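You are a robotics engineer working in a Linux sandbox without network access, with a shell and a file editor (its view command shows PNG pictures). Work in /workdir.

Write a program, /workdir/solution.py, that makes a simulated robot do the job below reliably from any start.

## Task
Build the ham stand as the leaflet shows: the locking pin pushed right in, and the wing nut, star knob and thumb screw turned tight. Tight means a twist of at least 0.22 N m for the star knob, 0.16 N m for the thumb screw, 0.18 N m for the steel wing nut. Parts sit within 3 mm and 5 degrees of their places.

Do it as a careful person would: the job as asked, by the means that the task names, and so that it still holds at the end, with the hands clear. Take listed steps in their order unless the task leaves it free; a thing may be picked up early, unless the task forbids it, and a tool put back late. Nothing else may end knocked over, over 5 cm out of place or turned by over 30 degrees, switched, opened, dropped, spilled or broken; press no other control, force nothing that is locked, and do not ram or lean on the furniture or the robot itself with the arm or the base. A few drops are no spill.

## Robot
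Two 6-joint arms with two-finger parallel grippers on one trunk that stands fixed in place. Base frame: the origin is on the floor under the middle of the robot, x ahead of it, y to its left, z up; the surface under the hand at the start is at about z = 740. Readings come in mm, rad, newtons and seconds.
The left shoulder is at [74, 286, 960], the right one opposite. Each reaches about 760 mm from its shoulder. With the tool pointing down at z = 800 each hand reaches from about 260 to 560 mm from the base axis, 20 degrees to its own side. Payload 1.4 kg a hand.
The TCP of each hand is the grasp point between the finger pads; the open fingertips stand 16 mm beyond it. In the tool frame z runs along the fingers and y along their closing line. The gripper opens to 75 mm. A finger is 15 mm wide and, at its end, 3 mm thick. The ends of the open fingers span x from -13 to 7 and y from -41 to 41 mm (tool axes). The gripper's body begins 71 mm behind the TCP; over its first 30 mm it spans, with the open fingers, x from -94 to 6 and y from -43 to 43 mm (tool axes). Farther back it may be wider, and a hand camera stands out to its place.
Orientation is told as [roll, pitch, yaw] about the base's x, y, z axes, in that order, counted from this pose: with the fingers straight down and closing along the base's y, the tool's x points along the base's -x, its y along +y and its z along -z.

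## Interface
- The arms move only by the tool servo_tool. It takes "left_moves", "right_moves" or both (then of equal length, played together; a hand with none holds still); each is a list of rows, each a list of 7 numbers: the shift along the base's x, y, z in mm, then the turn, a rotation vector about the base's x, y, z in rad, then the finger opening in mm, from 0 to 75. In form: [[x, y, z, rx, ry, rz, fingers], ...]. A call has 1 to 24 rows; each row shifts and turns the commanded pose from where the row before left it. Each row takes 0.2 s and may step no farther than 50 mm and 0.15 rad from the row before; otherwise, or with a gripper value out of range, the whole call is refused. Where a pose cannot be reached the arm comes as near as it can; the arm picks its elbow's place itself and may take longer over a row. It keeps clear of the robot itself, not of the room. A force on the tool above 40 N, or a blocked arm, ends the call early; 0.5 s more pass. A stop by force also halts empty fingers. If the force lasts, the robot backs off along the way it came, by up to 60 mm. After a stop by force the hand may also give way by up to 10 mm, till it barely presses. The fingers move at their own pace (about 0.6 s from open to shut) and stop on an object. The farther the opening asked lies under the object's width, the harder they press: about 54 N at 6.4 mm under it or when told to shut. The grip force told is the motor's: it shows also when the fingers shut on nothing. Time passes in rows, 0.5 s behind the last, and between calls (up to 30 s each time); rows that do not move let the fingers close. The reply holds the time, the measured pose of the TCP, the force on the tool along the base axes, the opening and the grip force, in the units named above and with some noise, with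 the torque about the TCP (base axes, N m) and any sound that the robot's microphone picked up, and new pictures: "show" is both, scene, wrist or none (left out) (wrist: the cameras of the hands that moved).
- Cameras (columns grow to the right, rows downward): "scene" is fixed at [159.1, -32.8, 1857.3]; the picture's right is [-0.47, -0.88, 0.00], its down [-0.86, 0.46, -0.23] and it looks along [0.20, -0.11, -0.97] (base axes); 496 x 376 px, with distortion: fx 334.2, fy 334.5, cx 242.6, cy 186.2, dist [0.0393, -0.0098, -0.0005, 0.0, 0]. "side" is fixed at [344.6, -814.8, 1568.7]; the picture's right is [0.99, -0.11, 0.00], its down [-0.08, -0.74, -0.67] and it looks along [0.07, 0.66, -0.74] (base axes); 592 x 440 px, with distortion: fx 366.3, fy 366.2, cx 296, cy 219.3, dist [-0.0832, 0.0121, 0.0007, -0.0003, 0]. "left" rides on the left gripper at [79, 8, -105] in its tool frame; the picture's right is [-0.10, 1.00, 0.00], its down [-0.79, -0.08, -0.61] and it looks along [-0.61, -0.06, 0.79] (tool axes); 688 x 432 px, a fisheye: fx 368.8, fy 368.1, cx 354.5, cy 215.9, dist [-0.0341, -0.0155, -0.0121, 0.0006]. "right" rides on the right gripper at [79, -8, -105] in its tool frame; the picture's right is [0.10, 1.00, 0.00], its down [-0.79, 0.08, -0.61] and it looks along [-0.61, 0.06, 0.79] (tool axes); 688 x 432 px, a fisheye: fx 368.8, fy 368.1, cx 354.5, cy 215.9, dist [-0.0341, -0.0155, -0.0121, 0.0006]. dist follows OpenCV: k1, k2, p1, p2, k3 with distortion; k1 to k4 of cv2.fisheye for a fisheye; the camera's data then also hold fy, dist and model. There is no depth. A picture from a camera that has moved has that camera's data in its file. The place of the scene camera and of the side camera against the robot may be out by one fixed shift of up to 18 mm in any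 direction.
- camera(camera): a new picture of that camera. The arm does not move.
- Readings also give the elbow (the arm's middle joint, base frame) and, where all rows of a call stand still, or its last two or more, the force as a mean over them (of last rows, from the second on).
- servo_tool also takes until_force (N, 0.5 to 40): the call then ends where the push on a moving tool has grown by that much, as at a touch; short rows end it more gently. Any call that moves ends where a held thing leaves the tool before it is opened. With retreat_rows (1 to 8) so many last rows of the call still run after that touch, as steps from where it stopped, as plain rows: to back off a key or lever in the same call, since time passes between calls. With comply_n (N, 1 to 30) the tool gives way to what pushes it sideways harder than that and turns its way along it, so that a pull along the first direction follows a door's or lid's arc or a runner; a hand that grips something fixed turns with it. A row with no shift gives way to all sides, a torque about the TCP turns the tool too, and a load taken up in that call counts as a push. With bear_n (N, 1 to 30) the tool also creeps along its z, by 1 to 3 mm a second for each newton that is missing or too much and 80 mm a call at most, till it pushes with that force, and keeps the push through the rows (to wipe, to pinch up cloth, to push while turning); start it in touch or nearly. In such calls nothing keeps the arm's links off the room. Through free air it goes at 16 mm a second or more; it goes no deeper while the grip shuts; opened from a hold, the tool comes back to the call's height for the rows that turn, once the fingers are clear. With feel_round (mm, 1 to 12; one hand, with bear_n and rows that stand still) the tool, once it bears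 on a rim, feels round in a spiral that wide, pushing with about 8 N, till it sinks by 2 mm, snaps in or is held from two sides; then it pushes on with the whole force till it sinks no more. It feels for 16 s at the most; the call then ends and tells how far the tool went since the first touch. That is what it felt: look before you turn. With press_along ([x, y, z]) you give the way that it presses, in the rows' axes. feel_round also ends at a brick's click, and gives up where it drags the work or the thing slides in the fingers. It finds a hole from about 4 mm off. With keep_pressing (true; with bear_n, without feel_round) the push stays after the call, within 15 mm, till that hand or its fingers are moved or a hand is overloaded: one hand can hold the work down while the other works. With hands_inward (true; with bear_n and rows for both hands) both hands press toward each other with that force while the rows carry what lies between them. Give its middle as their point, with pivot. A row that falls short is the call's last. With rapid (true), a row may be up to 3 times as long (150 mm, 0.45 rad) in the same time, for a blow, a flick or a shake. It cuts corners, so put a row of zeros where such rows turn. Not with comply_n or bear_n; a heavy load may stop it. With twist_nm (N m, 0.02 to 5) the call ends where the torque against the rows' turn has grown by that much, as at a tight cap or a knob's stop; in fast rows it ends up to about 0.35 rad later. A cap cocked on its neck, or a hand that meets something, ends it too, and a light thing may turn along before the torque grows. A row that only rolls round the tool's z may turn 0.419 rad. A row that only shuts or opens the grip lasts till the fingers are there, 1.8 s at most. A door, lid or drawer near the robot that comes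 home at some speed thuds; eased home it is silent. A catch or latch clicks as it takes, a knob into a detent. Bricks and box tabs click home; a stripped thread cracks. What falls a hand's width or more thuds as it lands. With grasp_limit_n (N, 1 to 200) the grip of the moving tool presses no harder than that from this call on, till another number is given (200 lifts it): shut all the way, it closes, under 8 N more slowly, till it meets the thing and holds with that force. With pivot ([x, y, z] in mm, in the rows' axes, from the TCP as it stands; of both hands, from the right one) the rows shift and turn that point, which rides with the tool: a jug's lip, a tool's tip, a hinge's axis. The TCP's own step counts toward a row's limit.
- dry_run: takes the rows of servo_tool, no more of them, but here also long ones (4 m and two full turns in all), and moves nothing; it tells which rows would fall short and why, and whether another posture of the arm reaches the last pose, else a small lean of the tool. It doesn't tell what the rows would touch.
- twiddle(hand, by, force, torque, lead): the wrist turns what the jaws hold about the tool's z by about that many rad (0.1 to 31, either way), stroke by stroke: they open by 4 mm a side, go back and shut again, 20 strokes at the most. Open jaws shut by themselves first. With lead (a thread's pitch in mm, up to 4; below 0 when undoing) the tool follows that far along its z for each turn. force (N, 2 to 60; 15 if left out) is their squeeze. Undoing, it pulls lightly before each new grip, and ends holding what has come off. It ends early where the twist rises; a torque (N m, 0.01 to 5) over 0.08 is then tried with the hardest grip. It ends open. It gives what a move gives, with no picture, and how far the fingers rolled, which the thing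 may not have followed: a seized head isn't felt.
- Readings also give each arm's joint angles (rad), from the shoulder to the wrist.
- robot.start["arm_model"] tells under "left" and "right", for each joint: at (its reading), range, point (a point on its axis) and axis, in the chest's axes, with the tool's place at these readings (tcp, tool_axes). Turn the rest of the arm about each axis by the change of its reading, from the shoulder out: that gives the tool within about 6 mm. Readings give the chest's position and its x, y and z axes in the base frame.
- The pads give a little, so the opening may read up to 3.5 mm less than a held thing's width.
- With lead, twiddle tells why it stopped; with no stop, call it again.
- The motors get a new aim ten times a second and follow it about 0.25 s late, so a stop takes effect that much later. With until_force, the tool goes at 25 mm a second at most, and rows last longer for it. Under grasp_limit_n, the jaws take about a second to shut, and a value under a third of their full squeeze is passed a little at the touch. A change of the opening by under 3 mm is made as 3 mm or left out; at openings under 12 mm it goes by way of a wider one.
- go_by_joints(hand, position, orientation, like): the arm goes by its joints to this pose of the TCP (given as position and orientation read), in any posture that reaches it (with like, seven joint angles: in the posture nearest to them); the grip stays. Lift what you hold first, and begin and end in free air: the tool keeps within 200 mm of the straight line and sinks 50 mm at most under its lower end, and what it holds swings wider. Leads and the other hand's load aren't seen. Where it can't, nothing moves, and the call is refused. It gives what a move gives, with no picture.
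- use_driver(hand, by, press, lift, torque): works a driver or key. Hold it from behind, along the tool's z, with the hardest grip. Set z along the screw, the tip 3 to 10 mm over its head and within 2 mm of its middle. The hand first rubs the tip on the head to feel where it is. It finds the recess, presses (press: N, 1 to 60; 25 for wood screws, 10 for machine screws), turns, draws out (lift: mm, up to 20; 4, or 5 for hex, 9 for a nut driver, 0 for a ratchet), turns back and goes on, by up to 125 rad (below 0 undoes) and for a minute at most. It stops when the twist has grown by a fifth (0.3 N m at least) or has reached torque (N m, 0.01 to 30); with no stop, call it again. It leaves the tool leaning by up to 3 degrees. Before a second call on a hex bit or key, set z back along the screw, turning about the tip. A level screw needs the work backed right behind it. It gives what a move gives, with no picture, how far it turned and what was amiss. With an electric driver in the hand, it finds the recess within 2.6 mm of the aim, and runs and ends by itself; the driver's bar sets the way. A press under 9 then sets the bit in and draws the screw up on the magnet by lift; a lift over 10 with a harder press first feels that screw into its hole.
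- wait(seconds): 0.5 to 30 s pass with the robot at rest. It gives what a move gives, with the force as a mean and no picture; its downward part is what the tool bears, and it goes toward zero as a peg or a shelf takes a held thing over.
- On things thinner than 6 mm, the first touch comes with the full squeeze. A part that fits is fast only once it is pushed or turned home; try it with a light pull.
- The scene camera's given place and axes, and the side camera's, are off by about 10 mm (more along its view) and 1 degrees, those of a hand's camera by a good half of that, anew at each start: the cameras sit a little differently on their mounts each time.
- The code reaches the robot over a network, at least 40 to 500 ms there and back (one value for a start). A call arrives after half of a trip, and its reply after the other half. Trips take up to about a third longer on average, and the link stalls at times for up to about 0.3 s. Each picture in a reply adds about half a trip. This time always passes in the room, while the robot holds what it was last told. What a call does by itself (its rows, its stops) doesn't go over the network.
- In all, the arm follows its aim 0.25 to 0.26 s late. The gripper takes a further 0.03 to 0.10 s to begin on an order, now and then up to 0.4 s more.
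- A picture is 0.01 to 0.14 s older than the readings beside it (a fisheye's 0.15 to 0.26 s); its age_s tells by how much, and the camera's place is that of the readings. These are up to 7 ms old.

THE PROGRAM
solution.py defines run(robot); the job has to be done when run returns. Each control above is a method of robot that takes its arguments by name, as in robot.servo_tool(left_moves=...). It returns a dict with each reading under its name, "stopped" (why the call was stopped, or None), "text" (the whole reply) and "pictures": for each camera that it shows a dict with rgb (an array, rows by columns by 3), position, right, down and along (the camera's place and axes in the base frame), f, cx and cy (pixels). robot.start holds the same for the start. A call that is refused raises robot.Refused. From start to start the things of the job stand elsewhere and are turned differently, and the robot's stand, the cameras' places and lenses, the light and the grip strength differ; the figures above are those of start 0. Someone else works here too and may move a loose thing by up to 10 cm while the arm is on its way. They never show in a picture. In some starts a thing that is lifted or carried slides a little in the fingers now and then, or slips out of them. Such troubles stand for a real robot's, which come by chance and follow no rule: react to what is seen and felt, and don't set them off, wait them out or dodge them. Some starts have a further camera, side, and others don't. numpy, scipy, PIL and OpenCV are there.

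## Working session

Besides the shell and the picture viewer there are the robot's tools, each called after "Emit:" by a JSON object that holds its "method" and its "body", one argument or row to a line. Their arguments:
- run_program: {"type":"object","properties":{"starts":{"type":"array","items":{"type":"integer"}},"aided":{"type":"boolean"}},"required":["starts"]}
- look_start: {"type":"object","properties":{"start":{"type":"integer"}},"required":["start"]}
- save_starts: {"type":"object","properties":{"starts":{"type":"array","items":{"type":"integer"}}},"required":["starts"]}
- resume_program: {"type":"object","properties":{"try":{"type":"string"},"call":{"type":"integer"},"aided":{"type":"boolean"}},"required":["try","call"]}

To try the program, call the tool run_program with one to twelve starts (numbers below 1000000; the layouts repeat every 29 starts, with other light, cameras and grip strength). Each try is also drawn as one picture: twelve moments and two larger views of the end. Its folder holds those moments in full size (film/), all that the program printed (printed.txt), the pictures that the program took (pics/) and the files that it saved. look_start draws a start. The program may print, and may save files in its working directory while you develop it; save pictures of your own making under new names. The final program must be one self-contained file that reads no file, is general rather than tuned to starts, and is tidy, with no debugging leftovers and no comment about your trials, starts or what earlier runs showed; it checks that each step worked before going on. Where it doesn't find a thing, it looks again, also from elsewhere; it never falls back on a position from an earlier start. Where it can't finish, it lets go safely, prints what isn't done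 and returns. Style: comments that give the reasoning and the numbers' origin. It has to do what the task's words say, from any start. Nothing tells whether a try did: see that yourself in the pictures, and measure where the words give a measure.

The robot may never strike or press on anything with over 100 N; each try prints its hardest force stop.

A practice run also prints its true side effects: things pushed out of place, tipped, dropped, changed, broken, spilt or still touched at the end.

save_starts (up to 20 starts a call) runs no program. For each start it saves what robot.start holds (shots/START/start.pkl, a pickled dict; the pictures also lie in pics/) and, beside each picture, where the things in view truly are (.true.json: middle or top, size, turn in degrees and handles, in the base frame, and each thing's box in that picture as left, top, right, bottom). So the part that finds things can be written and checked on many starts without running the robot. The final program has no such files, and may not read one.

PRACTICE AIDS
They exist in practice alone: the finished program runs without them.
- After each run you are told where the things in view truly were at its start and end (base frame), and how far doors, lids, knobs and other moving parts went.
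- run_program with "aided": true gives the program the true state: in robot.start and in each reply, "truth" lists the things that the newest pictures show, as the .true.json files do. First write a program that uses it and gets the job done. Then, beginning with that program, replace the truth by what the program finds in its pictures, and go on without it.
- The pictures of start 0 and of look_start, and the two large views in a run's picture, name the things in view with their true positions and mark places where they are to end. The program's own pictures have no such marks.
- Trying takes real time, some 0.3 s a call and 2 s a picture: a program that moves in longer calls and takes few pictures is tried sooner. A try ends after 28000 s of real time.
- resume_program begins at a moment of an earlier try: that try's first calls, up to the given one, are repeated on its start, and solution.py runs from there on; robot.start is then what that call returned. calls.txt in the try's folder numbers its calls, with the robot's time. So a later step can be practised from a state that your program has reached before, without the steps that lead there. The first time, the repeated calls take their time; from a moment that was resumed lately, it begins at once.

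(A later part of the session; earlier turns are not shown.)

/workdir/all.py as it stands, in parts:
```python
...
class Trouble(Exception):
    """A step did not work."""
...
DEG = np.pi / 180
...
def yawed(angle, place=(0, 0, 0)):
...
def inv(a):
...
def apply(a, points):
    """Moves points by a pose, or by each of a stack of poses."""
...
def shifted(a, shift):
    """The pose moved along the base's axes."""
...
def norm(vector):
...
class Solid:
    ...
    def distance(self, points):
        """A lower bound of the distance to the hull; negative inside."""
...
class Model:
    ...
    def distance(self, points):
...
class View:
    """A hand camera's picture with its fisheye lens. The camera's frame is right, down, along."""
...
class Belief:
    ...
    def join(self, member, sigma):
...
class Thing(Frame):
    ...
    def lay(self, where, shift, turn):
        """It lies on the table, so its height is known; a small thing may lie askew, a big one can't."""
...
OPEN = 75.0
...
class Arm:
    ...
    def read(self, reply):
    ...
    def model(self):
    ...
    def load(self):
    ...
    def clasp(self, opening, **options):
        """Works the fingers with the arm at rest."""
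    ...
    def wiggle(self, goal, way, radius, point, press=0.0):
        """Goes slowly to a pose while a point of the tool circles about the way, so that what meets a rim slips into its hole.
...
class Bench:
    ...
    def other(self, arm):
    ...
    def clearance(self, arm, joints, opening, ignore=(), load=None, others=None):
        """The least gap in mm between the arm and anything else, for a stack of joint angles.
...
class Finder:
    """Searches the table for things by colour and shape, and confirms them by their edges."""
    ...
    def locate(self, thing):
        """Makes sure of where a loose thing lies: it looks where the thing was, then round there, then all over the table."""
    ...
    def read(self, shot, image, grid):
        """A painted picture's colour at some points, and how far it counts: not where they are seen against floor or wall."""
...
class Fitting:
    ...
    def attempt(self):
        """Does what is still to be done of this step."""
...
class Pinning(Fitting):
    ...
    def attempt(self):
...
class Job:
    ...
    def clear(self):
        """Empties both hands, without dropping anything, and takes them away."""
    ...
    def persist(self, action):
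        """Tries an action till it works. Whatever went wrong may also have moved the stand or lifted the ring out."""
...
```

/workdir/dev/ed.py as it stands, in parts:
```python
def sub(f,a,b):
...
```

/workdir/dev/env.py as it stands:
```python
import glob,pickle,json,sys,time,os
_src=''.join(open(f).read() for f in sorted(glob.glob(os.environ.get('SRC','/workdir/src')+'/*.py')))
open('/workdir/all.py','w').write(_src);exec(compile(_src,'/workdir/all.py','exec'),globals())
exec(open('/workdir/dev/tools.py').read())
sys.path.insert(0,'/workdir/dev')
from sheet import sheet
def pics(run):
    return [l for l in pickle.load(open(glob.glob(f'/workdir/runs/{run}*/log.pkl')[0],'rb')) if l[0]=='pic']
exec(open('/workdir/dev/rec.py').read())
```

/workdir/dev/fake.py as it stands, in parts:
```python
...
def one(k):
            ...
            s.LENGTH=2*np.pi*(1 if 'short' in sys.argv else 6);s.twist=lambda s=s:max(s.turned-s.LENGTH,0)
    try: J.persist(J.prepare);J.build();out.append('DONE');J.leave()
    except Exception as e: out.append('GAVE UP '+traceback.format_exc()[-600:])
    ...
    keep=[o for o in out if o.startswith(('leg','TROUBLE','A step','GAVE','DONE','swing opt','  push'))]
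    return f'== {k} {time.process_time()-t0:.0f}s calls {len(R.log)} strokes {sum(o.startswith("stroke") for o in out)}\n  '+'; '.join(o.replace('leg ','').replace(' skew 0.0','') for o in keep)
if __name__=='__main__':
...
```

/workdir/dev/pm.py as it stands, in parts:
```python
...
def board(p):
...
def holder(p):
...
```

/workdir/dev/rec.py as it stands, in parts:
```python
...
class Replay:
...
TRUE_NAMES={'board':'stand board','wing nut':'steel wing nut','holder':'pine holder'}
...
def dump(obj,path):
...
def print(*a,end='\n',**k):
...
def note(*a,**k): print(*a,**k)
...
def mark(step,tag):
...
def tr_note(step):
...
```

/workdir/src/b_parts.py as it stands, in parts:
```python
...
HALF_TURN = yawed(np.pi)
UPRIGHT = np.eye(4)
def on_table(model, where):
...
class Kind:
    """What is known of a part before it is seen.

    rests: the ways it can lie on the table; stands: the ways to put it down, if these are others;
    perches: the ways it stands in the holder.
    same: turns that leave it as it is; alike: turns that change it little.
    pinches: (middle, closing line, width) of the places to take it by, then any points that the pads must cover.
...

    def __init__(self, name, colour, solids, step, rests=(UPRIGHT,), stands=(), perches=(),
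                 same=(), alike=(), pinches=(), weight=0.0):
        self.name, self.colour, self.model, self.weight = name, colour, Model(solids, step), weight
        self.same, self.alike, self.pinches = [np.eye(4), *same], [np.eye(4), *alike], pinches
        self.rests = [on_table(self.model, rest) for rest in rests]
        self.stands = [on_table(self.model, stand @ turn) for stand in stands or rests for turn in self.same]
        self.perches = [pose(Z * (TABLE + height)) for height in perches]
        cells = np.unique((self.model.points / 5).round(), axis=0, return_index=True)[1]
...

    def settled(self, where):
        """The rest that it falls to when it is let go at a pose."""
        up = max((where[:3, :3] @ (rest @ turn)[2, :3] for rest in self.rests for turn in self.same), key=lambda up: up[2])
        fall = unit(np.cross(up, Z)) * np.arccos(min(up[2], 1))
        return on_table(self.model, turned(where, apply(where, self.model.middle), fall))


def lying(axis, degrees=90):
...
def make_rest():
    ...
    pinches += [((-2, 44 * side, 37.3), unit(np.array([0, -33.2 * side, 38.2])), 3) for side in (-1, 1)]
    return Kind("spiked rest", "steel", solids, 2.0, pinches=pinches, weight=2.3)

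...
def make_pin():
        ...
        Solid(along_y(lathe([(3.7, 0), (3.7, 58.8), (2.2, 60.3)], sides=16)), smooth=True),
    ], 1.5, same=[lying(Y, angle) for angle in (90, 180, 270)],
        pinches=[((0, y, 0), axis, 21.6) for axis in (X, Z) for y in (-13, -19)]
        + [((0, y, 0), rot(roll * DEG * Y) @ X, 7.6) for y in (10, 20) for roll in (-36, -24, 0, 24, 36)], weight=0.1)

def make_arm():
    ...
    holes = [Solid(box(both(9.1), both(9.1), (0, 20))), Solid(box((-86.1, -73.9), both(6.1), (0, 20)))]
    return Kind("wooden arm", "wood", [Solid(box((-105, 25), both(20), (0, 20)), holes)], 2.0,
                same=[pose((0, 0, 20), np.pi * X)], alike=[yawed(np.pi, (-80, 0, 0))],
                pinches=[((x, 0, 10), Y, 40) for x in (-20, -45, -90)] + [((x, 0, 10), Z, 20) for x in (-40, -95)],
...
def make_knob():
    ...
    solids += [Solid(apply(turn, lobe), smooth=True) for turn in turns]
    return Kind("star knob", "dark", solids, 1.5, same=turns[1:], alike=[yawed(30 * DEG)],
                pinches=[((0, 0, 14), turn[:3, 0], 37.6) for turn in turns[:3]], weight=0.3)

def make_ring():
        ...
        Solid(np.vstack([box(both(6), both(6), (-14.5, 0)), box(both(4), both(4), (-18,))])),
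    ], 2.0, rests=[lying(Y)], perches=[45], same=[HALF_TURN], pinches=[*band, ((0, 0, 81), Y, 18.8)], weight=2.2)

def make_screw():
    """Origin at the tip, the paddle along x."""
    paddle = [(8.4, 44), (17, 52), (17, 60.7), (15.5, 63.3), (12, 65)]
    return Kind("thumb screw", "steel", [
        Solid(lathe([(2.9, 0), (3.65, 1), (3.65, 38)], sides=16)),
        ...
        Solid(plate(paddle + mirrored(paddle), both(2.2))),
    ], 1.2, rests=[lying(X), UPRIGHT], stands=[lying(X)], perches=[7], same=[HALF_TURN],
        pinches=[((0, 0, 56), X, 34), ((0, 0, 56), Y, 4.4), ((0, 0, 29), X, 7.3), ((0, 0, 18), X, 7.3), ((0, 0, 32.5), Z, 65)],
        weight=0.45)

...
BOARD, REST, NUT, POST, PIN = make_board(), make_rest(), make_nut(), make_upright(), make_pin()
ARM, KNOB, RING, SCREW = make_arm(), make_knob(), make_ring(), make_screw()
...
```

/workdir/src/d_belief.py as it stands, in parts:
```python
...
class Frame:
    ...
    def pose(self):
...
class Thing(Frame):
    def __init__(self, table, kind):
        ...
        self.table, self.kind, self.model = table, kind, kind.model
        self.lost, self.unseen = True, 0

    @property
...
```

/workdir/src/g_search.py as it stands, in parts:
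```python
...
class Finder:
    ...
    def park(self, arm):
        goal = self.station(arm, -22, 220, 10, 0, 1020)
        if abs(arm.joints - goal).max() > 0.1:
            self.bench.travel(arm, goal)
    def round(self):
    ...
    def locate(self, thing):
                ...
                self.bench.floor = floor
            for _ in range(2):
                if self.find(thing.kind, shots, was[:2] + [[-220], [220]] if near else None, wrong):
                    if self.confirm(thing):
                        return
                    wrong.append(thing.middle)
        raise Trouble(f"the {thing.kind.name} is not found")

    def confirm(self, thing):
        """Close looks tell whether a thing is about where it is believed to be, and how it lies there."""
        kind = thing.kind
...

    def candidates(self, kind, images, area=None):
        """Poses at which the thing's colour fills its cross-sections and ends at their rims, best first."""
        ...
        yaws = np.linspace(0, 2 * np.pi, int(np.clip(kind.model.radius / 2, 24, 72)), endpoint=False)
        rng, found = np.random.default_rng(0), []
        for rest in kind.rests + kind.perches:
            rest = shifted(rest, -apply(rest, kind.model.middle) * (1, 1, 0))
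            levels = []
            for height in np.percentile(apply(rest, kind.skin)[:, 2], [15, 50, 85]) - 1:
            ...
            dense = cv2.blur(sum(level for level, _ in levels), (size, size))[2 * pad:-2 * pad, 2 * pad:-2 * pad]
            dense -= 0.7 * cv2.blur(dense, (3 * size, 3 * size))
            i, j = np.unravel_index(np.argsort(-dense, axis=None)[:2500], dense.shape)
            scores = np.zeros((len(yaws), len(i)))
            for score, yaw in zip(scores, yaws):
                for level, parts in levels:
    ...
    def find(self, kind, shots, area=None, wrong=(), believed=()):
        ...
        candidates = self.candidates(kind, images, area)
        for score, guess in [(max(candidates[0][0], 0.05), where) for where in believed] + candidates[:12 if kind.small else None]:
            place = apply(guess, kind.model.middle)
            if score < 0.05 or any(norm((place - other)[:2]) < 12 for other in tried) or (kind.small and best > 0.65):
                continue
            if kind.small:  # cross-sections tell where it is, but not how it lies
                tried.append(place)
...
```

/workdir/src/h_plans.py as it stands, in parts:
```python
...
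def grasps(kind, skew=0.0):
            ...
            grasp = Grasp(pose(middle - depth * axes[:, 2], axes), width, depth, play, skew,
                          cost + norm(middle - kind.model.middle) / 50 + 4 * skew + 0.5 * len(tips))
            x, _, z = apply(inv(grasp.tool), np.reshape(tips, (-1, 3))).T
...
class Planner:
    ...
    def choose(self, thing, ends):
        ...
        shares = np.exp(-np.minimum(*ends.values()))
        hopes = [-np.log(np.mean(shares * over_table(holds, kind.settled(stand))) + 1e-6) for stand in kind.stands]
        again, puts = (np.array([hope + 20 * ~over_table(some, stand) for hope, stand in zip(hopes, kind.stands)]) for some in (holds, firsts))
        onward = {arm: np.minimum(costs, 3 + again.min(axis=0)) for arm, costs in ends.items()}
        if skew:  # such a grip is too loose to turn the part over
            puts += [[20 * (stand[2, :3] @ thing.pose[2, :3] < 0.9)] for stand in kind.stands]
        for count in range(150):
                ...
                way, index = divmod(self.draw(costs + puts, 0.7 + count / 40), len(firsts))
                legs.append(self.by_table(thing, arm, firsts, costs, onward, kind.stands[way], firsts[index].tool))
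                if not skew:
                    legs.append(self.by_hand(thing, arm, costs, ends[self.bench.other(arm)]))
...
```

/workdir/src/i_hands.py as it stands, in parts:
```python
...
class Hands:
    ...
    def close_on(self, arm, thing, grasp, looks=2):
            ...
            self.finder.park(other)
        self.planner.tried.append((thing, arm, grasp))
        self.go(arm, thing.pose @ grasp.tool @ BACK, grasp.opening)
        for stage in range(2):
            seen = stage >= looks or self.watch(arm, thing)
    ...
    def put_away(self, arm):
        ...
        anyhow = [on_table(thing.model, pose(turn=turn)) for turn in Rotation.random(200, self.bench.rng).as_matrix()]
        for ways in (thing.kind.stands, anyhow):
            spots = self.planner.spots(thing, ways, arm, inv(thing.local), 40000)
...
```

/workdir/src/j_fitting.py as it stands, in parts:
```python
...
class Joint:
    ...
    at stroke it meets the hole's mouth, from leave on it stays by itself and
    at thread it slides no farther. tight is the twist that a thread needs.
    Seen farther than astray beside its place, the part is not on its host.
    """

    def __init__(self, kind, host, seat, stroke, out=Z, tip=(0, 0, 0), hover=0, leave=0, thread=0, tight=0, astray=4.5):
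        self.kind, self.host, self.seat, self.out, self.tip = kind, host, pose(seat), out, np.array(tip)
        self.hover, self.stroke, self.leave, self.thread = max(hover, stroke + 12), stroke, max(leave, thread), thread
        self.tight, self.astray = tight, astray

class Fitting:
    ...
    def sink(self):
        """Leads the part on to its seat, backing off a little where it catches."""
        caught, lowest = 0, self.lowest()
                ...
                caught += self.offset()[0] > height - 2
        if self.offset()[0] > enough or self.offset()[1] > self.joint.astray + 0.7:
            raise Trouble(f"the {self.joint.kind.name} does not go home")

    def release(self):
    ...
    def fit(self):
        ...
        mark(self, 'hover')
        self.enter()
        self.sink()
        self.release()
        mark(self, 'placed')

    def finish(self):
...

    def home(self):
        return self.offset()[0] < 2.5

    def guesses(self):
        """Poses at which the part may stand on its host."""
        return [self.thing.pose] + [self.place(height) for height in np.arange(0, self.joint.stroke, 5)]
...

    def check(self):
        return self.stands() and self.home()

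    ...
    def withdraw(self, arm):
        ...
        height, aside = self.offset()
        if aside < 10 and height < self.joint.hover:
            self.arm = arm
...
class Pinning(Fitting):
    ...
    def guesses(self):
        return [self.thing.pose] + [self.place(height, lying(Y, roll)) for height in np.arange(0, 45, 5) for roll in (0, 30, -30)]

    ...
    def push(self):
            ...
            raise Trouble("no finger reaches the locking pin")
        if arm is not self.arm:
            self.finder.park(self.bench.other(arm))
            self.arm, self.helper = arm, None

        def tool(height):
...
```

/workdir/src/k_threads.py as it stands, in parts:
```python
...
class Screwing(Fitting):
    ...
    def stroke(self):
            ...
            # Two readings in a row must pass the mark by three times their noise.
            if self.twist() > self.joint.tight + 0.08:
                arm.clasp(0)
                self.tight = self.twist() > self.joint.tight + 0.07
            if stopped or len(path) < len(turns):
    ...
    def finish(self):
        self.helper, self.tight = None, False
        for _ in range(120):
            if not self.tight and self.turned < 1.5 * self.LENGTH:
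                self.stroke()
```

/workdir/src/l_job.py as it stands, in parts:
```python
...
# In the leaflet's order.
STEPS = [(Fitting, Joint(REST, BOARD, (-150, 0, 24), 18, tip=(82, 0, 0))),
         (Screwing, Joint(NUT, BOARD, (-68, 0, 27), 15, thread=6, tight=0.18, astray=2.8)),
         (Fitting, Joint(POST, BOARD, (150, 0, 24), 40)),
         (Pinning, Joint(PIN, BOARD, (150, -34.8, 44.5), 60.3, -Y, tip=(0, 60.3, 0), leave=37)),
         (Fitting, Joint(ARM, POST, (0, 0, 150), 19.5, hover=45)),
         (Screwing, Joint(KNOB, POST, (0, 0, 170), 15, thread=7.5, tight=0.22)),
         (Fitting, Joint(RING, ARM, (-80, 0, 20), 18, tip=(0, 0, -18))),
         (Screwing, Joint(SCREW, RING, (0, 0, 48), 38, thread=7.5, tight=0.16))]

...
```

```bash
cd /workdir/dev; cat > /tmp/e1.py <<'E'
import sys; sys.path.insert(0,'/workdir/dev')
from ed import sub
b='src/b_parts.py'
sub(b,'''    perches: the ways it stands in the holder.
''','''    perches: the ways it stands in the holder; falls: its other stable poses, by its centre of mass.
''')
sub(b,'''rests=(UPRIGHT,), stands=(), perches=(),
''','''rests=(UPRIGHT,), stands=(), perches=(), falls=(),
''')
sub(b,'''        self.rests = [on_table(self.model, rest) for rest in rests]
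''','''        self.rests, self.falls = ([on_table(self.model, way) for way in ways] for ways in (rests, falls))
''')
sub(b,'''        up = max((where[:3, :3] @ (rest @ turn)[2, :3] for rest in self.rests for turn in self.same), key=lambda up: up[2])
''','''        up = max((where[:3, :3] @ (rest @ turn)[2, :3] for rest in self.rests + self.falls for turn in self.same), key=lambda up: up[2])
''')
sub(b,'''solids, 2.0, pinches=pinches, weight=2.3)''','''solids, 2.0, falls=[lying(Y, 151), lying(Y, 180), lying(Y, -104)], pinches=pinches, weight=2.3)''')
sub(b,'''    ], 1.5, same=[lying(Y, angle) for angle in (90, 180, 270)],''','''    ], 1.5, falls=[lying(X)], same=[lying(Y, angle) for angle in (90, 180, 270)],''')
sub(b,'for y in (10, 20) for roll','for y in (14, 21) for roll')
sub(b,'''(0, 20)), holes)], 2.0,
''','''(0, 20)), holes)], 2.0, falls=[lying(X)],
''')
sub(b,'''    return Kind("star knob", "dark", solids, 1.5, same=turns[1:], alike=[yawed(30 * DEG)],
                pinches=[((0, 0, 14), turn[:3, 0], 37.6) for turn in turns[:3]], weight=0.3)''',
'''    return Kind("star knob", "dark", solids, 1.5, falls=[lying(X, 180), lying(X), lying(X, 67)], same=turns[1:], alike=[yawed(30 * DEG)],
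                pinches=[((0, 0, z), turn[:3, 0], width) for z, width in ((14, 37.6), (3.5, 28.6)) for turn in turns[:3]], weight=0.3)''')
sub(b,'''rests=[lying(Y)], perches=[45], same=[HALF_TURN], pinches''','''rests=[lying(Y)], perches=[45], falls=[lying(X, 58)], same=[HALF_TURN],
        pinches''')
sub(b,'''    """Origin at the tip, the paddle along x."""
    paddle = [(8.4, 44), (17, 52), (17, 60.7), (15.5, 63.3), (12, 65)]
''','''    """Origin at the tip, the paddle along x. Lying, it rolls on its collar till an edge of the paddle is down."""
    paddle = [(8.4, 44), (17, 52), (17, 60.7), (15.5, 63.3), (12, 65)]
    rolls = [yawed(angle * DEG) for angle in (0, -21, 21)]
    pinches = [((0, 0, 56), X, 34), ((0, 0, 56), Y, 4.4), ((0, 0, 32.5), Z, 65)]
    pinches += [((0, 0, z), roll[:3, 0], 7.3) for z in (29, 18) for roll in rolls]
''')
sub(b,'''stands=[lying(X)], perches=[7], same=[HALF_TURN],
        pinches=[((0, 0, 56), X, 34), ((0, 0, 56), Y, 4.4), ((0, 0, 29), X, 7.3), ((0, 0, 18), X, 7.3), ((0, 0, 32.5), Z, 65)],
        weight=0.45)''','''stands=[lying(X)], perches=[7], falls=[lying(X) @ roll for roll in rolls[1:]],
        same=[HALF_TURN], pinches=pinches, weight=0.45)''')

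d='src/d_belief.py'
sub(d,'''        self.lost, self.unseen = True, 0
''','''        self.lost, self.touched, self.unseen = True, False, 0
''')

g='src/g_search.py'
sub(g,'''        goal = self.station(arm, -22, 220, 10, 0, 1020)
        if abs''','''        """Folds an arm away at its side, as far out as the wall allows."""
        goals = np.array([self.station(arm, swing, 220, 10, 0, 1020) for swing in (-22, -12, 0, 10)])
        goal = goals[self.bench.clearance(arm, goals, OPEN, self.bench.arms).clip(max=12).argmax()]
        if abs''')
sub(g,'''    def candidates(self, kind, images, area=None):''','''    def ways(self, kind):
        """How a thing may lie on the table, and how on the board. Once it has been touched it may have fallen anyhow."""
        if kind not in self.bench.things or not self.bench.things[kind].touched:
            return kind.rests + kind.perches, []
        return kind.rests + kind.perches + kind.falls, [shifted(way, 24 * Z) for way in kind.rests + kind.falls if kind.small]

    def over_board(self, points):
        return (abs(apply(inv(self.bench.things[BOARD].pose), points)[..., :2]) < (200, 80)).all(axis=-1)

    def candidates(self, kind, images, area=None):''')
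sub(g,'''        rng, found = np.random.default_rng(0), []
        for rest in kind.rests + kind.perches:
            rest =''','''        rng, found, (ways, raised) = np.random.default_rng(0), [], self.ways(kind)
        for index, rest in enumerate(ways + raised[:1]):
            rest =''')
sub(g,'''            dense -= 0.7 * cv2.blur(dense, (3 * size, 3 * size))
''','''            dense -= 0.7 * cv2.blur(dense, (3 * size, 3 * size))
            if index == len(ways):
                dense -= 9 * ~self.over_board(grid)
''')
sub(g,'''        for rest in kind.rests + kind.perches:
            rest = shifted(rest, -apply(rest, kind.model.middle) * (1, 1, 0))
            poses =''','''        ways, raised = self.ways(kind)
        for rest in raised if raised and self.over_board(apply(guess, kind.model.middle)) else ways:
            rest = shifted(rest, -apply(rest, kind.model.middle) * (1, 1, 0))
            poses =''')
sub(g,'''candidates[:12 if kind.small else None]:''','''candidates:''')
sub(g,'''            if score < 0.05 or any(norm((place - other)[:2]) < 12 for other in tried) or (kind.small and best > 0.65):
                continue
''','''            if kind.small and (best > 0.65 or len(tried) > len(wrong) + 5):
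                break
            if score < 0.05 or any(norm((place - other)[:2]) < 12 for other in tried):
                continue
''')

h='src/h_plans.py'
sub(h,'''cost + norm(middle - kind.model.middle) / 50 + 4 * skew + 0.5 * len(tips))''','''cost + norm(middle - kind.model.middle) / 50 + 4 * skew + 0.5 * len(tips) + (width > 60))''')
sub(h,'''        hopes = [-np.log(np.mean(shares * over_table(holds, kind.settled(stand))) + 1e-6) for stand in kind.stands]
        again, puts = (np.array([hope + 20 * ~over_table(some, stand) for hope, stand in zip(hopes, kind.stands)]) for some in (holds, firsts))
''','''        stands = kind.stands + [fall @ turn for fall in kind.falls for turn in kind.same]
        stands, risks = [on_table(kind.model, stand) for stand in stands], 5 * (np.arange(len(stands)) >= len(kind.stands))
        hopes = risks - np.log([np.mean(shares * over_table(holds, kind.settled(stand))) + 1e-6 for stand in stands])
        again, puts = (np.array([hope + 20 * ~over_table(some, stand) for hope, stand in zip(hopes, stands)]) for some in (holds, firsts))
''')
sub(h,'''thing.pose[2, :3] < 0.9)] for stand in kind.stands]''','''thing.pose[2, :3] < 0.9)] for stand in stands]''')
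sub(h,'''                legs.append(self.by_table(thing, arm, firsts, costs, onward, kind.stands[way], firsts[index].tool))
''','''                cost, *leg = self.by_table(thing, arm, firsts, costs, onward, stands[way], firsts[index].tool)
                legs.append((cost + risks[way], *leg))
''')
# falls with all their like turns, once
sub(h,'''        stands = kind.stands + [fall @ turn for fall in kind.falls for turn in kind.same]
        stands, risks = [on_table(kind.model, stand) for stand in stands], 5 * (np.arange(len(stands)) >= len(kind.stands))
''','''        stands, risks = kind.stands + kind.makeshifts, np.repeat((0, 5), (len(kind.stands), len(kind.makeshifts)))
''')
sub(b,'''        self.stands = [on_table(self.model, stand @ turn) for stand in stands or rests for turn in self.same]
''','''        self.stands, self.makeshifts = ([on_table(self.model, way @ turn) for way in ways for turn in self.same]
                                        for ways in (stands or rests, falls))
''')

i='src/i_hands.py'
sub(i,'''        self.planner.tried.append((thing, arm, grasp))
''','''        self.planner.tried.append((thing, arm, grasp))
        thing.touched = True
''')
sub(i,'''        for ways in (thing.kind.stands, anyhow):''','''        for ways in filter(None, (thing.kind.stands, thing.kind.makeshifts, anyhow)):''')

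j='src/j_fitting.py'
sub(j,'''    at thread it slides no farther. tight is the twist that a thread needs.
    Seen farther than astray beside its place, the part is not on its host.
    """

    def __init__(self, kind, host, seat, stroke, out=Z, tip=(0, 0, 0), hover=0, leave=0, thread=0, tight=0, astray=4.5):
''','''    at thread it slides no farther. tight is the twist that a thread needs.
    The tip is in once it is deeper than taper and nearer than astray. To get all the
    way down beside its host, it would have to be well over wide off its place.
    """

    def __init__(self, kind, host, seat, stroke, wide, out=Z, tip=(0, 0, 0), hover=0, leave=0, thread=0, tight=0, astray=4.5, taper=3):
''')
sub(j,'''        self.tight, self.astray = tight, astray''','''        self.tight, self.astray, self.wide, self.taper = tight, astray, wide, taper''')
sub(j,'''            for _ in range(2):
                self.slide(-5)
                self.watch()
                height, aside = self.offset()
                depth = self.joint.stroke - height
                note('enter', attempt, round(depth, 1), round(aside, 1), tr_note(self))
                if depth > max(aside, 3) and aside < self.joint.astray:
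                    return
''','''            for push in range(3):
                if push > 1:  # it stands on its taper
                    self.arm.wiggle(self.tool(self.offset()[0] - 1), -self.out, 1.5, self.tip, 7)
                self.slide(-5)
                self.watch()
                height, aside = self.offset()
                depth = self.joint.stroke - height
                note('enter', attempt, round(depth, 1), round(aside, 1), tr_note(self))
                if depth > max(aside, self.joint.taper) and aside < self.joint.astray:
                    return
''')
sub(j,'''backing off a little where it catches."""''','''backing off a little where it catches; tells whether it got there."""''')
sub(j,'''        if self.offset()[0] > enough or self.offset()[1] > self.joint.astray + 0.7:
            raise Trouble(f"the {self.joint.kind.name} does not go home")
''','''        return self.offset()[0] < enough and self.offset()[1] < self.joint.wide
''')
sub(j,'''        self.enter()
        self.sink()
        self.release()
        mark(self, 'placed')
''','''        for _ in range(2):
            self.enter()
            if self.sink():
                self.release()
                mark(self, 'placed')
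                return
            self.withdraw(self.arm)
        raise Trouble(f"the {self.joint.kind.name} does not go home")
''')
sub(j,'''        if aside < 10 and height < self.joint.hover:''','''        if aside < 25 and height < self.joint.hover:''')
sub(j,'''for height in np.arange(0, 45, 5) for roll in (0, 30, -30)]''','''for height in np.arange(0, 45, 5) for roll in range(-45, 45, 15)]''')
sub(j,'''        if arm is not self.arm:
            self.finder.park(self.bench.other(arm))
            self.arm, self.helper = arm, None
''','''        self.finder.park(self.bench.other(arm))
        self.arm, self.helper = arm, None
''')

k='src/k_threads.py'
sub(k,'''    def check(self):
''','''    def home(self):
        return self.offset()[0] < 1.5  # a turn is 1 to 1.25 mm

    def check(self):
''')
sub(k,'''            if self.twist() > self.joint.tight + 0.08:
                arm.clasp(0)
                self.tight = self.twist() > self.joint.tight + 0.07''','''            if self.twist() > self.joint.tight + 0.11:
                arm.clasp(0)
                self.tight = self.twist() > self.joint.tight + 0.1''')
sub(k,'''        self.helper, self.tight = None, False
        for _ in range(120):
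            if not self.tight and self.turned < 1.5 * self.LENGTH:
                self.stroke()
''','''        """Turns till it is tight. Before the count of turns is full, three different grips in a row must find it so."""
        self.helper, firm = None, 0
        for _ in range(120):
            self.tight = False
            self.stroke()
            firm = firm + 1 if self.tight else 0
            if firm >= (1 if self.turned > self.LENGTH - 1 else 3) or self.turned > 1.5 * self.LENGTH:
                break
            if self.tight:
                self.hands.planner.tried.append((self.thing, self.arm, self.arm.grip))
''')
l='src/l_job.py'
sub(l,'(-150, 0, 24), 18, tip','(-150, 0, 24), 18, 6, tip')
sub(l,'(-68, 0, 27), 15, thread','(-68, 0, 27), 15, 6.5, thread')
sub(l,'(150, 0, 24), 40))','(150, 0, 24), 40, 15, taper=6))')
sub(l,'60.3, -Y, tip','60.3, 12, -Y, tip')
sub(l,'19.5, hover=45','19.5, 15, hover=45')
sub(l,'(0, 0, 170), 15, thread','(0, 0, 170), 15, 9, thread')
sub(l,'(-80, 0, 20), 18, tip','(-80, 0, 20), 18, 15, tip')
sub(l,'(0, 0, 48), 38, thread','(0, 0, 48), 38, 9, thread')
E
python /tmp/e1.py; cd /workdir; export OMP_NUM_THREADS=1; cat > /tmp/c1.py <<'E'
import sys; sys.path.insert(0,'/workdir/dev')
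from env import *
for kind in (REST,PIN,ARM,KNOB,RING,SCREW):
    t0=time.time();g=grasps(kind)
    print(kind.name,len(g),[(f[2,:3].round(2).tolist(),int(over_table(g,f).sum())) for f in kind.falls],round(time.time()-t0,1))
    import collections; print('   ',collections.Counter((x.width) for x in g))
E
python /tmp/c1.py
```

```text
spiked rest 686 [([-0.48, 0.0, -0.87], 156), ([-0.0, 0.0, -1.0], 180), ([0.97, 0.0, -0.24], 268)] 3.1
    Counter({40: 384, 3: 302})
locking pin 2786 [([0.0, 1.0, 0.0], 1098)] 6.5
    Counter({7.6: 1734, 21.6: 1052})
wooden arm 1210 [([0.0, 1.0, 0.0], 151)] 1.3
    Counter({40: 738, 20: 472})
star knob 918 [([0.0, 0.0, -1.0], 186), ([0.0, 1.0, 0.0], 80), ([0.0, 0.92, 0.39], 78)] 4.2
    Counter({37.6: 864, 28.6: 54})
hoof ring 1266 [([0.0, 0.85, 0.53], 460)] 3.8
    Counter({22: 1252, 18.8: 14})
thumb screw 1588 [([-0.36, 0.93, 0.0], 113), ([0.36, 0.93, 0.0], 113)] 1.8
    Counter({7.3: 870, 34: 288, 65: 288, 4.4: 142})
```

```bash
cd /workdir; export OMP_NUM_THREADS=1; python - <<'E'
s=open('dev/fake.py').read()
s=s.replace("    try: J.persist(J.prepare)","""    if 'fall' in sys.argv:
        rng=np.random.default_rng(k)
        for kind in (REST,PIN,ARM,KNOB,RING,SCREW):
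            t=B.things[kind];f=kind.falls[k%len(kind.falls)];f=shifted(f,-apply(f,kind.model.middle)*(1,1,0));m=t.middle*(1,1,0)
            for n in range(3000):
                w=yawed(rng.uniform(0,7),m+rng.normal(0,10+n/20,3)*(1,1,0))@f;sk=apply(w,kind.skin)
                if B.top.distance(sk).max()<-20 and all(o.model.distance(apply(inv(o.pose),sk)).min()>15 for o in B.things.values() if o is not t): break
            t.lay(w,3,.1)
    try: J.persist(J.prepare)""")
open('dev/fake.py','w').write(s)
E
time python dev/fake.py short fall 0 1 2 3 4 5 2>&1 | cut -c1-1500
```

```text
Still running in the background as job /tmp/bash_jobs.1000/f6c740e924fd (pid 16662).
```

```bash
sleep 20; cat /tmp/bash_jobs.1000/f6c740e924fd/stdout; ps aux | grep fake | head; ls -la /tmp/fake[0-5].txt
```

```text
agent    16700  0.0  0.0   4320  2600 ?        S    06:00   0:00 grep fake
-rw-r--r-- 1 agent agent 3193 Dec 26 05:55 /tmp/fake0.txt
-rw-r--r-- 1 agent agent 2888 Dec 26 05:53 /tmp/fake1.txt
-rw-r--r-- 1 agent agent 3307 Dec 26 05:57 /tmp/fake2.txt
-rw-r--r-- 1 agent agent 3246 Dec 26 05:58 /tmp/fake3.txt
-rw-r--r-- 1 agent agent 3111 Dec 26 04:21 /tmp/fake5.txt
```

```bash
cd /tmp; for k in 0 1 2 3; do echo "== $k"; grep -E '^(leg|TROUBLE|A step|GAVE|DONE)' fake$k.txt | sed 's/leg //; s/ skew 0.0//' | tr '\n' ';' | cut -c1-1500; echo; done
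```

```text
== 0
spiked rest 4.2 right w 40 handover;wing nut 6.6 left w 36 spot 0.0 1.0 0.0;wing nut 3.9 left w 36 spot 0.0 0.4 0.9;wing nut 0.3 right w 36 direct;upright 3.5 left w 30 spot 0.0 0.0 1.0;upright 0.2 right w 30 direct;locking pin 3.9 left w 7.6 handover;wooden arm 4.9 right w 20 handover;star knob 10.3 right w 28.6 spot 0.0 1.0 0.0;star knob 2.8 right w 37.6 direct;hoof ring 9.5 left w 22 skew 0.21 spot 0.0 0.8 0.5;hoof ring 0.8 right w 22 direct;thumb screw 5.7 left w 65 spot 0.0 1.0 0.0;thumb screw 2.4 right w 34 direct;DONE;

== 1
spiked rest 4.5 left w 40 handover;wing nut 3.9 left w 36 spot 0.0 0.4 0.9;wing nut 0.3 left w 36 direct;upright 1.5 left w 30 direct;locking pin 5.5 right w 7.6 spot -0.0 0.0 -1.0;locking pin 2.9 right w 21.6 direct;wooden arm 0.4 right w 20 direct;star knob 5.3 right w 37.6 direct;hoof ring 4.3 left w 22 handover;thumb screw 4.7 right w 7.3 spot 0.0 1.0 0.0;thumb screw 1.6 right w 34 direct;DONE;

== 2
spiked rest 4.1 left w 40 handover;wing nut 6.6 left w 36 spot 0.0 1.0 0.0;TROUBLE travel < park < close_on < close_on < take < fetch < bring < fit < attempt < persist;A step has failed: the right arm finds no free way.;wing nut 6.6 left w 36 spot 0.0 1.0 0.0;wing nut 3.9 left w 36 spot 0.0 0.4 0.9;wing nut 0.3 left w 36 direct;upright 0.6 left w 30 direct;locking pin 4.1 left w 7.6 handover;wooden arm 5.4 right w 20 handover;star knob 5.4 right w 37.6 direct;hoof ring 0.5 left w 22 direct;thumb screw 4.6 left w 7.3 handover;DONE;

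== 3
spiked rest 4.1 left w 40 handover;wing nut 4.0 right w 36 spot 0.0 0.4 0.9;wing nut 0.3 right w 36 direct;upright 0.4 left w 30 direct;locking pin 4.4 right w 7.6 spot 0.0 0.0 1.0;locking pin 1.3 right w 21.6 direct;wooden arm 6.3 right w 20 handover;star knob 7.0 right w 28.6 handover;hoof ring 0.6 left w 22 direct;thumb screw 4.7 left w 7.3 handover;DONE;
```

```bash
cd /tmp; head -30 fake2.txt | cut -c1-200; sleep 100; cat /tmp/bash_jobs.1000/f6c740e924fd/stdout | grep -A1 '^== [45]' ; grep '^==' /tmp/bash_jobs.1000/f6c740e924fd/stdout
```

```text
prepare spiked rest 0.5
prepare wing nut 1.2
prepare upright 0.3
prepare locking pin 0.2
prepare wooden arm 0.3
prepare star knob 0.3
prepare hoof ring 1.0
prepare thumb screw 1.2
leg spiked rest 4.1 left w 40 skew 0.0 handover
helper cost 1.0177666154672855
  aimed [21.9  0. ]
  touch [16.9  0. ]
  felt [12.8  1.9]
enter 0 10.3 1.9 
sink 0 [-4.  0.] lowest 0.0 
leg wing nut 6.6 left w 36 skew 0.0 spot 0.0 1.0 0.0
no way right
no way right
no way right
TROUBLE travel < park < close_on < close_on < take < fetch < bring < fit < attempt < persist
A step has failed: the right arm finds no free way.
leg wing nut 6.6 left w 36 skew 0.0 spot 0.0 1.0 0.0
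leg wing nut 3.9 left w 36 skew 0.0 spot 0.0 0.4 0.9
leg wing nut 0.3 left w 36 skew 0.0 direct
helper cost 3.5119860610025895
  aimed [19.  0.]
  touch [14.  0.]
  felt [9.  4.3]
enter 0 11.0 4.3 
  aimed [19.   2.5]
```

```bash
cd /workdir; cat dev/y6.py | cut -c1-200; sed -n 1,108p dev/rec.py | cut -c1-220; grep -n "TROUBLE" runs/070_start112/log.txt runs/070_start122/log.txt runs/070_start119/log.txt runs/070_start131/log.txt| cut -c1-190
```

```text
from env import *
import env
def upto(run,tag,stop,f=None):
    R=Replay(run);J=load(f'/workdir/runs/{run}/ck_{tag}.pkl',R);R.log=R.all[:J.ckcall+1];R.all=R.all[:stop+1]
    step=list(J.steps.values())[J.done]
    try: (f or (lambda J,s:s.attempt()))(J,step)
    except EndOfLog: pass
    return J
if __name__=='__main__':
  J=upto(sys.argv[1],sys.argv[2],int(sys.argv[3]));B=J.bench;a=getattr(B,sys.argv[4])
  print(a.pose.round(2),a.joints,a.errors[:6]);print('gap',B.clearance(a,a.joints[None],a.opening))
  b=hand_balls(round(a.opening));P=apply(a.pose,b[:,:3]);k=(P[:,2]-b[:,3]).argmin();print('lowest',b[k],P[k])
  for t in B.things.values():
    g=t.model.gap(apply(inv(t.pose),P))-b[:,3];print(t.kind.name,t.middle.round(),g.min().round(1),b[g.argmin()].round())
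  th,arm,g=J.hands.planner.tried[-1];print('goal',(th.pose@g.tool).round(2),g.depth)
  print((LINK_SHARES@forward(a.side,a.joints)[1]).round())


# ======================= dev only
class Recorder:
    base=0
    def __init__(s,robot):
        s.n={'left':itertools.count(),'right':itertools.count()};s.robot=robot;s.start=robot.start;s.Refused=robot.Refused;s.log=[('start',{},s.strip(robot.start))];s.truth={};s.take(robot.start);s.t0=time.time();s.spent
    def take(s,r):
        for t in r.get('truth',[]): s.truth[t['name']]=t
    def strip(s,r):
        r=dict(r);r['pictures']={k:{**v,'rgb':next(s.n[k])} for k,v in (r.get('pictures') or {}).items() if k in('left','right')};return r
    def __getattr__(s,name):
        def call(**kw):
            t=time.time();r=getattr(s.robot,name)(**kw);s.spent+=time.time()-t;s.take(r);s.log.append((name,kw,s.strip(r)));s.last=r
            if 'out of reach' in r['text']: print(f'  [{len(s.log)-1}] SHORT',[x[-80:] for x in r['text'].splitlines() if 'out of reach' in x])
            if r.get('stopped'): print(f'  [{len(s.log)-1}] STOP',r['stopped'][:150])
            return r
        return call
    def save(s,last=True):
        pickle.dump(s.log,open('rec.pkl','wb'));pickle.dump(NOTES,open('notes.pkl','wb'))
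        if last: print(f'calls {len(s.log)} pics {sum(l[0]=="camera" for l in s.log)} real {time.time()-s.t0:.0f} robot {s.spent:.0f} clock {s.log[-1][2].get("clock")}')
class EndOfLog(BaseException): pass
class Replay:
    Refused=RuntimeError
    def __init__(s,run):
        s.dir=glob.glob(f'/workdir/runs/{run}/rec.pkl')[0][:-8];s.files={k:sorted(glob.glob(f'{s.dir}/pics/*_{k}.png'),key=lambda f:int(f.split('/')[-1].split('_')[0])) for k in('left','right')}
        s.all=pickle.load(open(s.dir+'/rec.pkl','rb'));s.log=s.all[:1];s.truth={};s.start=s.undo(s.all[0][2])
    def undo(s,r):
        for t in r.get('truth',[]): s.truth[t['name']]=t
        r=dict(r);r['pictures']={k:{**v,'rgb':cv2.imread(s.files[k][v['rgb']])[...,::-1].copy() if isinstance(v['rgb'],int) else cv2.imdecode(v['rgb'],-1)} for k,v in r['pictures'].items()};return r
    def __getattr__(s,name):
        def call(**kw):
            if len(s.log)>=len(s.all) or s.all[len(s.log)][0]!=name: print('log ends/differs at',len(s.log),name);raise EndOfLog
            s.log.append(s.all[len(s.log)]);s.last=s.undo(s.log[-1][2]);return s.last
        return call
    t0=0;base=0
    def save(s,last=True): pass
TRUE_NAMES={'board':'stand board','wing nut':'steel wing nut','holder':'pine holder'}
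def versus(B,truth):
    "belief against truth after taking out the common shift and turn"
    P=[(t,truth[TRUE_NAMES.get(t.kind.name,t.kind.name)]) for t in B.things.values() if TRUE_NAMES.get(t.kind.name,t.kind.name) in truth]
    a=np.array([t.middle[0]+1j*t.middle[1] for t,_ in P]);b=np.array([u['centre'][0]+1j*u['centre'][1] for _,u in P]);w=np.array([t.kind is not LEAFLET for t,_ in P])*1.
    for _ in range(8):
        ca,cb=w@a/w.sum(),w@b/w.sum();r=w@((b-cb)*np.conj(a-ca));r/=abs(r)+1e-9;d=(a-ca)*r+cb-b;w=1/(1+abs(d)**2/4)
    return ' | '.join(f"{t.kind.name[-5:]} {e.real:.0f},{e.imag:.0f},{t.middle[2]-u['centre'][2]:.0f} {wrap((heading(t.pose[:3,0])+np.angle(r))/DEG-u['yaw'],{'star knob':60,'upright':180,'leaflet':180}.get(t.kind.name,36
NOTES=[]
def spy(B,verbose=True):
    o=Bench.fit;robot=B.left.robot
    def fit(arm,view,thing,screens=None,turn=np.eye(4)):
        f=o(B,arm,view,thing,screens,turn);m=thing.model.middle;d=norm(apply(from_twist(f.twist),m)-m)
        nm=f'fing{round(2*thing.opening)/2}' if isinstance(thing,Arm) else thing.kind.name
        txt=f'{arm.name[0]}{len(robot.log)-1}:{"fing" if isinstance(thing,Arm) else nm[-4:]} {f.support:.2f}/{f.count:.0f}/{f.surprise:.0f} d{d:.1f}/{norm(f.twist[3:])/DEG:.1f}'
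        NOTES.append((len(robot.log)-1,arm.name,nm,f.seen,txt,inv(arm.camera.local),arm.opening))
        if verbose: print('   ',txt)
        return f
    B.fit=fit
_vi=View.__init__
def _vi2(s,p): _vi(s,p);s.picture=p
View.__init__=_vi2
def save_shots(F,shots,truth):
    for s in shots: s.png={**s.view.picture,'rgb':cv2.imencode('.png',s.view.rgb)[1]}
    dump((F,shots,truth),'shots.pkl')
def load_shots(run,robot=None):
    F,shots,truth=load(glob.glob(f'/workdir/runs/{run}/shots.pkl')[0],robot)
    for s in shots: s.view=View({**s.png,'rgb':cv2.imdecode(s.png['rgb'],-1)})
    for t in F.bench.things.values(): t.lost,t.unseen=False,0
    F.find_table(shots)
    return F,shots,truth
def tilt_err(a,b): return np.round(np.r_[(a[:3,3]-b[:3,3]),rotvec(a[:3,:3]@b[:3,:3].T)/DEG],1)
def check(obj,tag):
    robot=obj.bench.left.robot
    if isinstance(robot,Replay): return
    obj.ckcall=len(robot.log)-1+robot.base;dump(obj,f'ck_{tag}.pkl');print('== ck',tag,'call',obj.ckcall)
def tr(robot,kind):
    t=robot.truth.get(TRUE_NAMES.get(kind.name,kind.name));b=robot.truth['stand board']
    return t and f"{kind.name} in board {apply(inv(yawed(b['yaw']*DEG,(*b['centre'][:2],740))),t['centre']).round(1)} yaw {wrap(t['yaw']-b['yaw'],360):.0f} tilt {t['tilt']} foot {t['foot_top_z']}"
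def all_kinds(): return {k.name:k for k in globals().values() if isinstance(k,Kind)}
class _P(pickle.Pickler):
    def persistent_id(s,o):
        if isinstance(o,Kind): return ('kind',o.name)
        if isinstance(o,Model):
            for k in all_kinds().values():
                if k.model is o: return ('model',k.name)
        if isinstance(o,(Recorder,Replay)): return ('robot',0)
        if isinstance(o,type) and globals().get(o.__name__) is o and o.__module__==Kind.__module__: return ('class',o.__name__)
    def reducer_override(s,o):
        c=type(o)
        if globals().get(c.__name__) is c and c.__module__==Kind.__module__ and not isinstance(o,type):
            return (object.__new__,(c,),{k:v for k,v in o.__dict__.items() if k not in('reply','fit','last','view','shots')})
        return NotImplemented
class _U(pickle.Unpickler):
    def persistent_load(s,p):
        return {'kind':lambda:all_kinds()[p[1]],'model':lambda:all_kinds()[p[1]].model,'robot':lambda:s.robot,'class':lambda:globals()[p[1]]}[p[0]]()
def dump(obj,path):
    with open(path,'wb') as f: _P(f).dump(obj)
def load(path,robot):
    with open(path,'rb') as f:
        u=_U(f);u.robot=robot;return u.load()

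import builtins,traceback
_lines=[]
def print(*a,end='\n',**k):
    if 'solution' in globals().get('__file__','') : open('log.txt','a').write(' '.join(map(str,a))+end)
    else: builtins.print(*a,end=end,**k)
def note(*a,**k): print(*a,**k)
JOB=None
def now(): return len(JOB.bench.left.robot.log)-1
def mark(step,tag):
runs/070_start112/log.txt:97:[597] TROUBLE the locking pin is not home attempt < attempt < persist
runs/070_start112/log.txt:176:[1104] TROUBLE the hoof ring does not go home sink < fit < attempt < persist
runs/070_start112/log.txt:180:[1223] TROUBLE the hoof ring is not found locate < bring < fit < attempt < persist
runs/070_start112/log.txt:188:[1361] TROUBLE the hoof ring is not found locate < bring < fit < attempt < persist
runs/070_start122/log.txt:16:[104] TROUBLE the spiked rest has slipped out of the hand feel < send < timed < follow < take < fetch < bring < fit < attempt < persist
runs/070_start122/log.txt:51:[302] TROUBLE the wing nut does not go home sink < fit < attempt < persist
runs/070_start122/log.txt:109:[675] TROUBLE the locking pin has slipped out of the hand feel < send < timed < follow < travel < go < set_down < fetch < bring < bring < fit < attempt < attemp
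runs/070_start122/log.txt:144:[809] TROUBLE the locking pin is not home attempt < attempt < persist
runs/070_start122/log.txt:179:[953] TROUBLE the star knob has slipped out of the hand feel < send < timed < follow < travel < go < bring < fit < attempt < persist
runs/070_start122/log.txt:227:[1106] TROUBLE the star knob does not go on enter < fit < attempt < persist
runs/070_start122/log.txt:233:[1133] TROUBLE the star knob is not where it was close_on < take < fetch < bring < fit < attempt < persist
runs/070_start122/log.txt:271:[1260] TROUBLE the star knob does not go home sink < fit < attempt < persist
runs/070_start119/log.txt:158:[1048] TROUBLE the hoof ring has slipped out of the hand feel < send < timed < follow < take < fetch < bring < fit < attempt < persist
runs/070_start119/log.txt:181:[1146] TROUBLE the hoof ring does not go home sink < fit < attempt < persist
runs/070_start119/log.txt:186:[1274] TROUBLE the hoof ring is not found locate < bring < fit < attempt < persist
runs/070_start131/log.txt:41:[213] TROUBLE the wing nut does not go home sink < fit < attempt < persist
runs/070_start131/log.txt:126:[804] TROUBLE the upright does not go home sink < fit < attempt < persist
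runs/070_start131/log.txt:149:[905] TROUBLE the upright does not go home sink < fit < attempt < persist
runs/070_start131/log.txt:272:[1687] TROUBLE the hoof ring does not go home sink < fit < attempt < persist
runs/070_start131/log.txt:278:[1792] TROUBLE the hoof ring is not found locate < bring < fit < attempt < persist
```

```bash
cd /workdir; export OMP_NUM_THREADS=1; cat /tmp/bash_jobs.1000/f6c740e924fd/stdout | tail -8 | cut -c1-700; cat > dev/f1.py <<'E'
# old source: replay from a checkpoint and dump every call of find:  f1.py RUN tag stop
from env import *
import env
run,tag,stop=sys.argv[1],sys.argv[2],int(sys.argv[3])
R=Replay(run);J=load(f'/workdir/runs/{run}/ck_{tag}.pkl',R);R.log=R.all[:J.ckcall+1];R.all=R.all[:stop+1]
env.JOB=J;of=Finder.find
def find(s,kind,shots,*a,**k):
    if kind is not BOARD:
        for x in shots: x.png={**x.view.picture,'rgb':cv2.imencode('.png',x.view.rgb)[1]}
        dump((s,kind,shots,a,k,dict(R.truth)),f'/tmp/find_{run}_{len(R.log)}.pkl');print('dumped',kind.name,len(R.log))
    return of(s,kind,shots,*a,**k)
Finder.find=find
step=list(J.steps.values())[J.done]
try:
    if tag.startswith('trouble'): J.clear();J.finder.locate(J.bench.things[BOARD])
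    step.attempt()
except (EndOfLog,Trouble) as e: print(repr(e))
E
cat > dev/f2.py <<'E'
# new source: run the dumped finds
from env import *
for f in sys.argv[1:]:
    F,kind,shots,a,k,truth=load(f,None);B=F.bench
    for s in shots: s.view=View({**s.png,'rgb':cv2.imdecode(s.png['rgb'],-1)})
    for t in B.things.values(): t.touched=True
    t0=time.process_time();ok=F.find(kind,shots,*a,**k);u=truth[TRUE_NAMES.get(kind.name,kind.name)];b=truth['stand board']
    T=B.things[BOARD].pose@inv(yawed(b['yaw']*DEG,(*b['centre'][:2],740)));c=apply(T,u['centre'])
    print(f[10:],kind.name,len(shots),ok,f'{time.process_time()-t0:.0f}s','true tilt',u['tilt'],u['foot_top_z'],' '.join(f'[{s:.2f} {e:.2f} up{w[2,:3].round(1)} off {norm((apply(w,kind.model.middle)-c)[:2]):.0f} z{apply(w,kind.model.middle)[2]-c[2]:.0f}]' for _,s,e,w in sorted(F.log,key=lambda e:-e[1]-e[2])[:4]),flush=True)
E
grep -n "== ck trouble" runs/070_start112/log.txt runs/070_start122/log.txt runs/070_start119/log.txt runs/070_start131/log.txt; cd dev; (SRC=/workdir/old/src_070 python f1.py 070_start112 trouble1 1223; SRC=/workdir/old/src_070 python f1.py 070_start122 trouble4 1010;SRC=/workdir/old/src_070 python f1.py 070_start122 trouble5 1133; SRC=/workdir/old/src_070 python f1.py 070_start122 trouble6 1170 ) 2>&1 | grep -E "dumped|Trouble|EndOf|Error"
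```

```text
runs/070_start112/log.txt:98:== ck trouble0 call 597
runs/070_start112/log.txt:177:== ck trouble1 call 1104
runs/070_start112/log.txt:181:== ck trouble2 call 1223
runs/070_start112/log.txt:189:== ck trouble3 call 1361
runs/070_start122/log.txt:17:== ck trouble0 call 104
runs/070_start122/log.txt:52:== ck trouble1 call 302
runs/070_start122/log.txt:110:== ck trouble2 call 675
runs/070_start122/log.txt:145:== ck trouble3 call 809
runs/070_start122/log.txt:180:== ck trouble4 call 953
runs/070_start122/log.txt:228:== ck trouble5 call 1106
runs/070_start122/log.txt:234:== ck trouble6 call 1133
runs/070_start122/log.txt:272:== ck trouble7 call 1260
runs/070_start119/log.txt:159:== ck trouble0 call 1048
runs/070_start119/log.txt:182:== ck trouble1 call 1146
runs/070_start119/log.txt:187:== ck trouble2 call 1274
runs/070_start131/log.txt:42:== ck trouble0 call 213
runs/070_start131/log.txt:127:== ck trouble1 call 804
runs/070_start131/log.txt:150:== ck trouble2 call 905
runs/070_start131/log.txt:273:== ck trouble3 call 1687
runs/070_start131/log.txt:279:== ck trouble4 call 1792
dumped hoof ring 1134
dumped hoof ring 1134
dumped hoof ring 1163
dumped hoof ring 1169
dumped hoof ring 1169
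dumped hoof ring 1174
dumped hoof ring 1184
dumped hoof ring 1184
dumped hoof ring 1213
dumped hoof ring 1219
dumped hoof ring 1219
dumped hoof ring 1224
Trouble('the hoof ring is not found')
dumped star knob 967
dumped star knob 972
EndOfLog()
dumped star knob 1127
Trouble('the star knob is not where it was')
dumped star knob 1146
EndOfLog()
```

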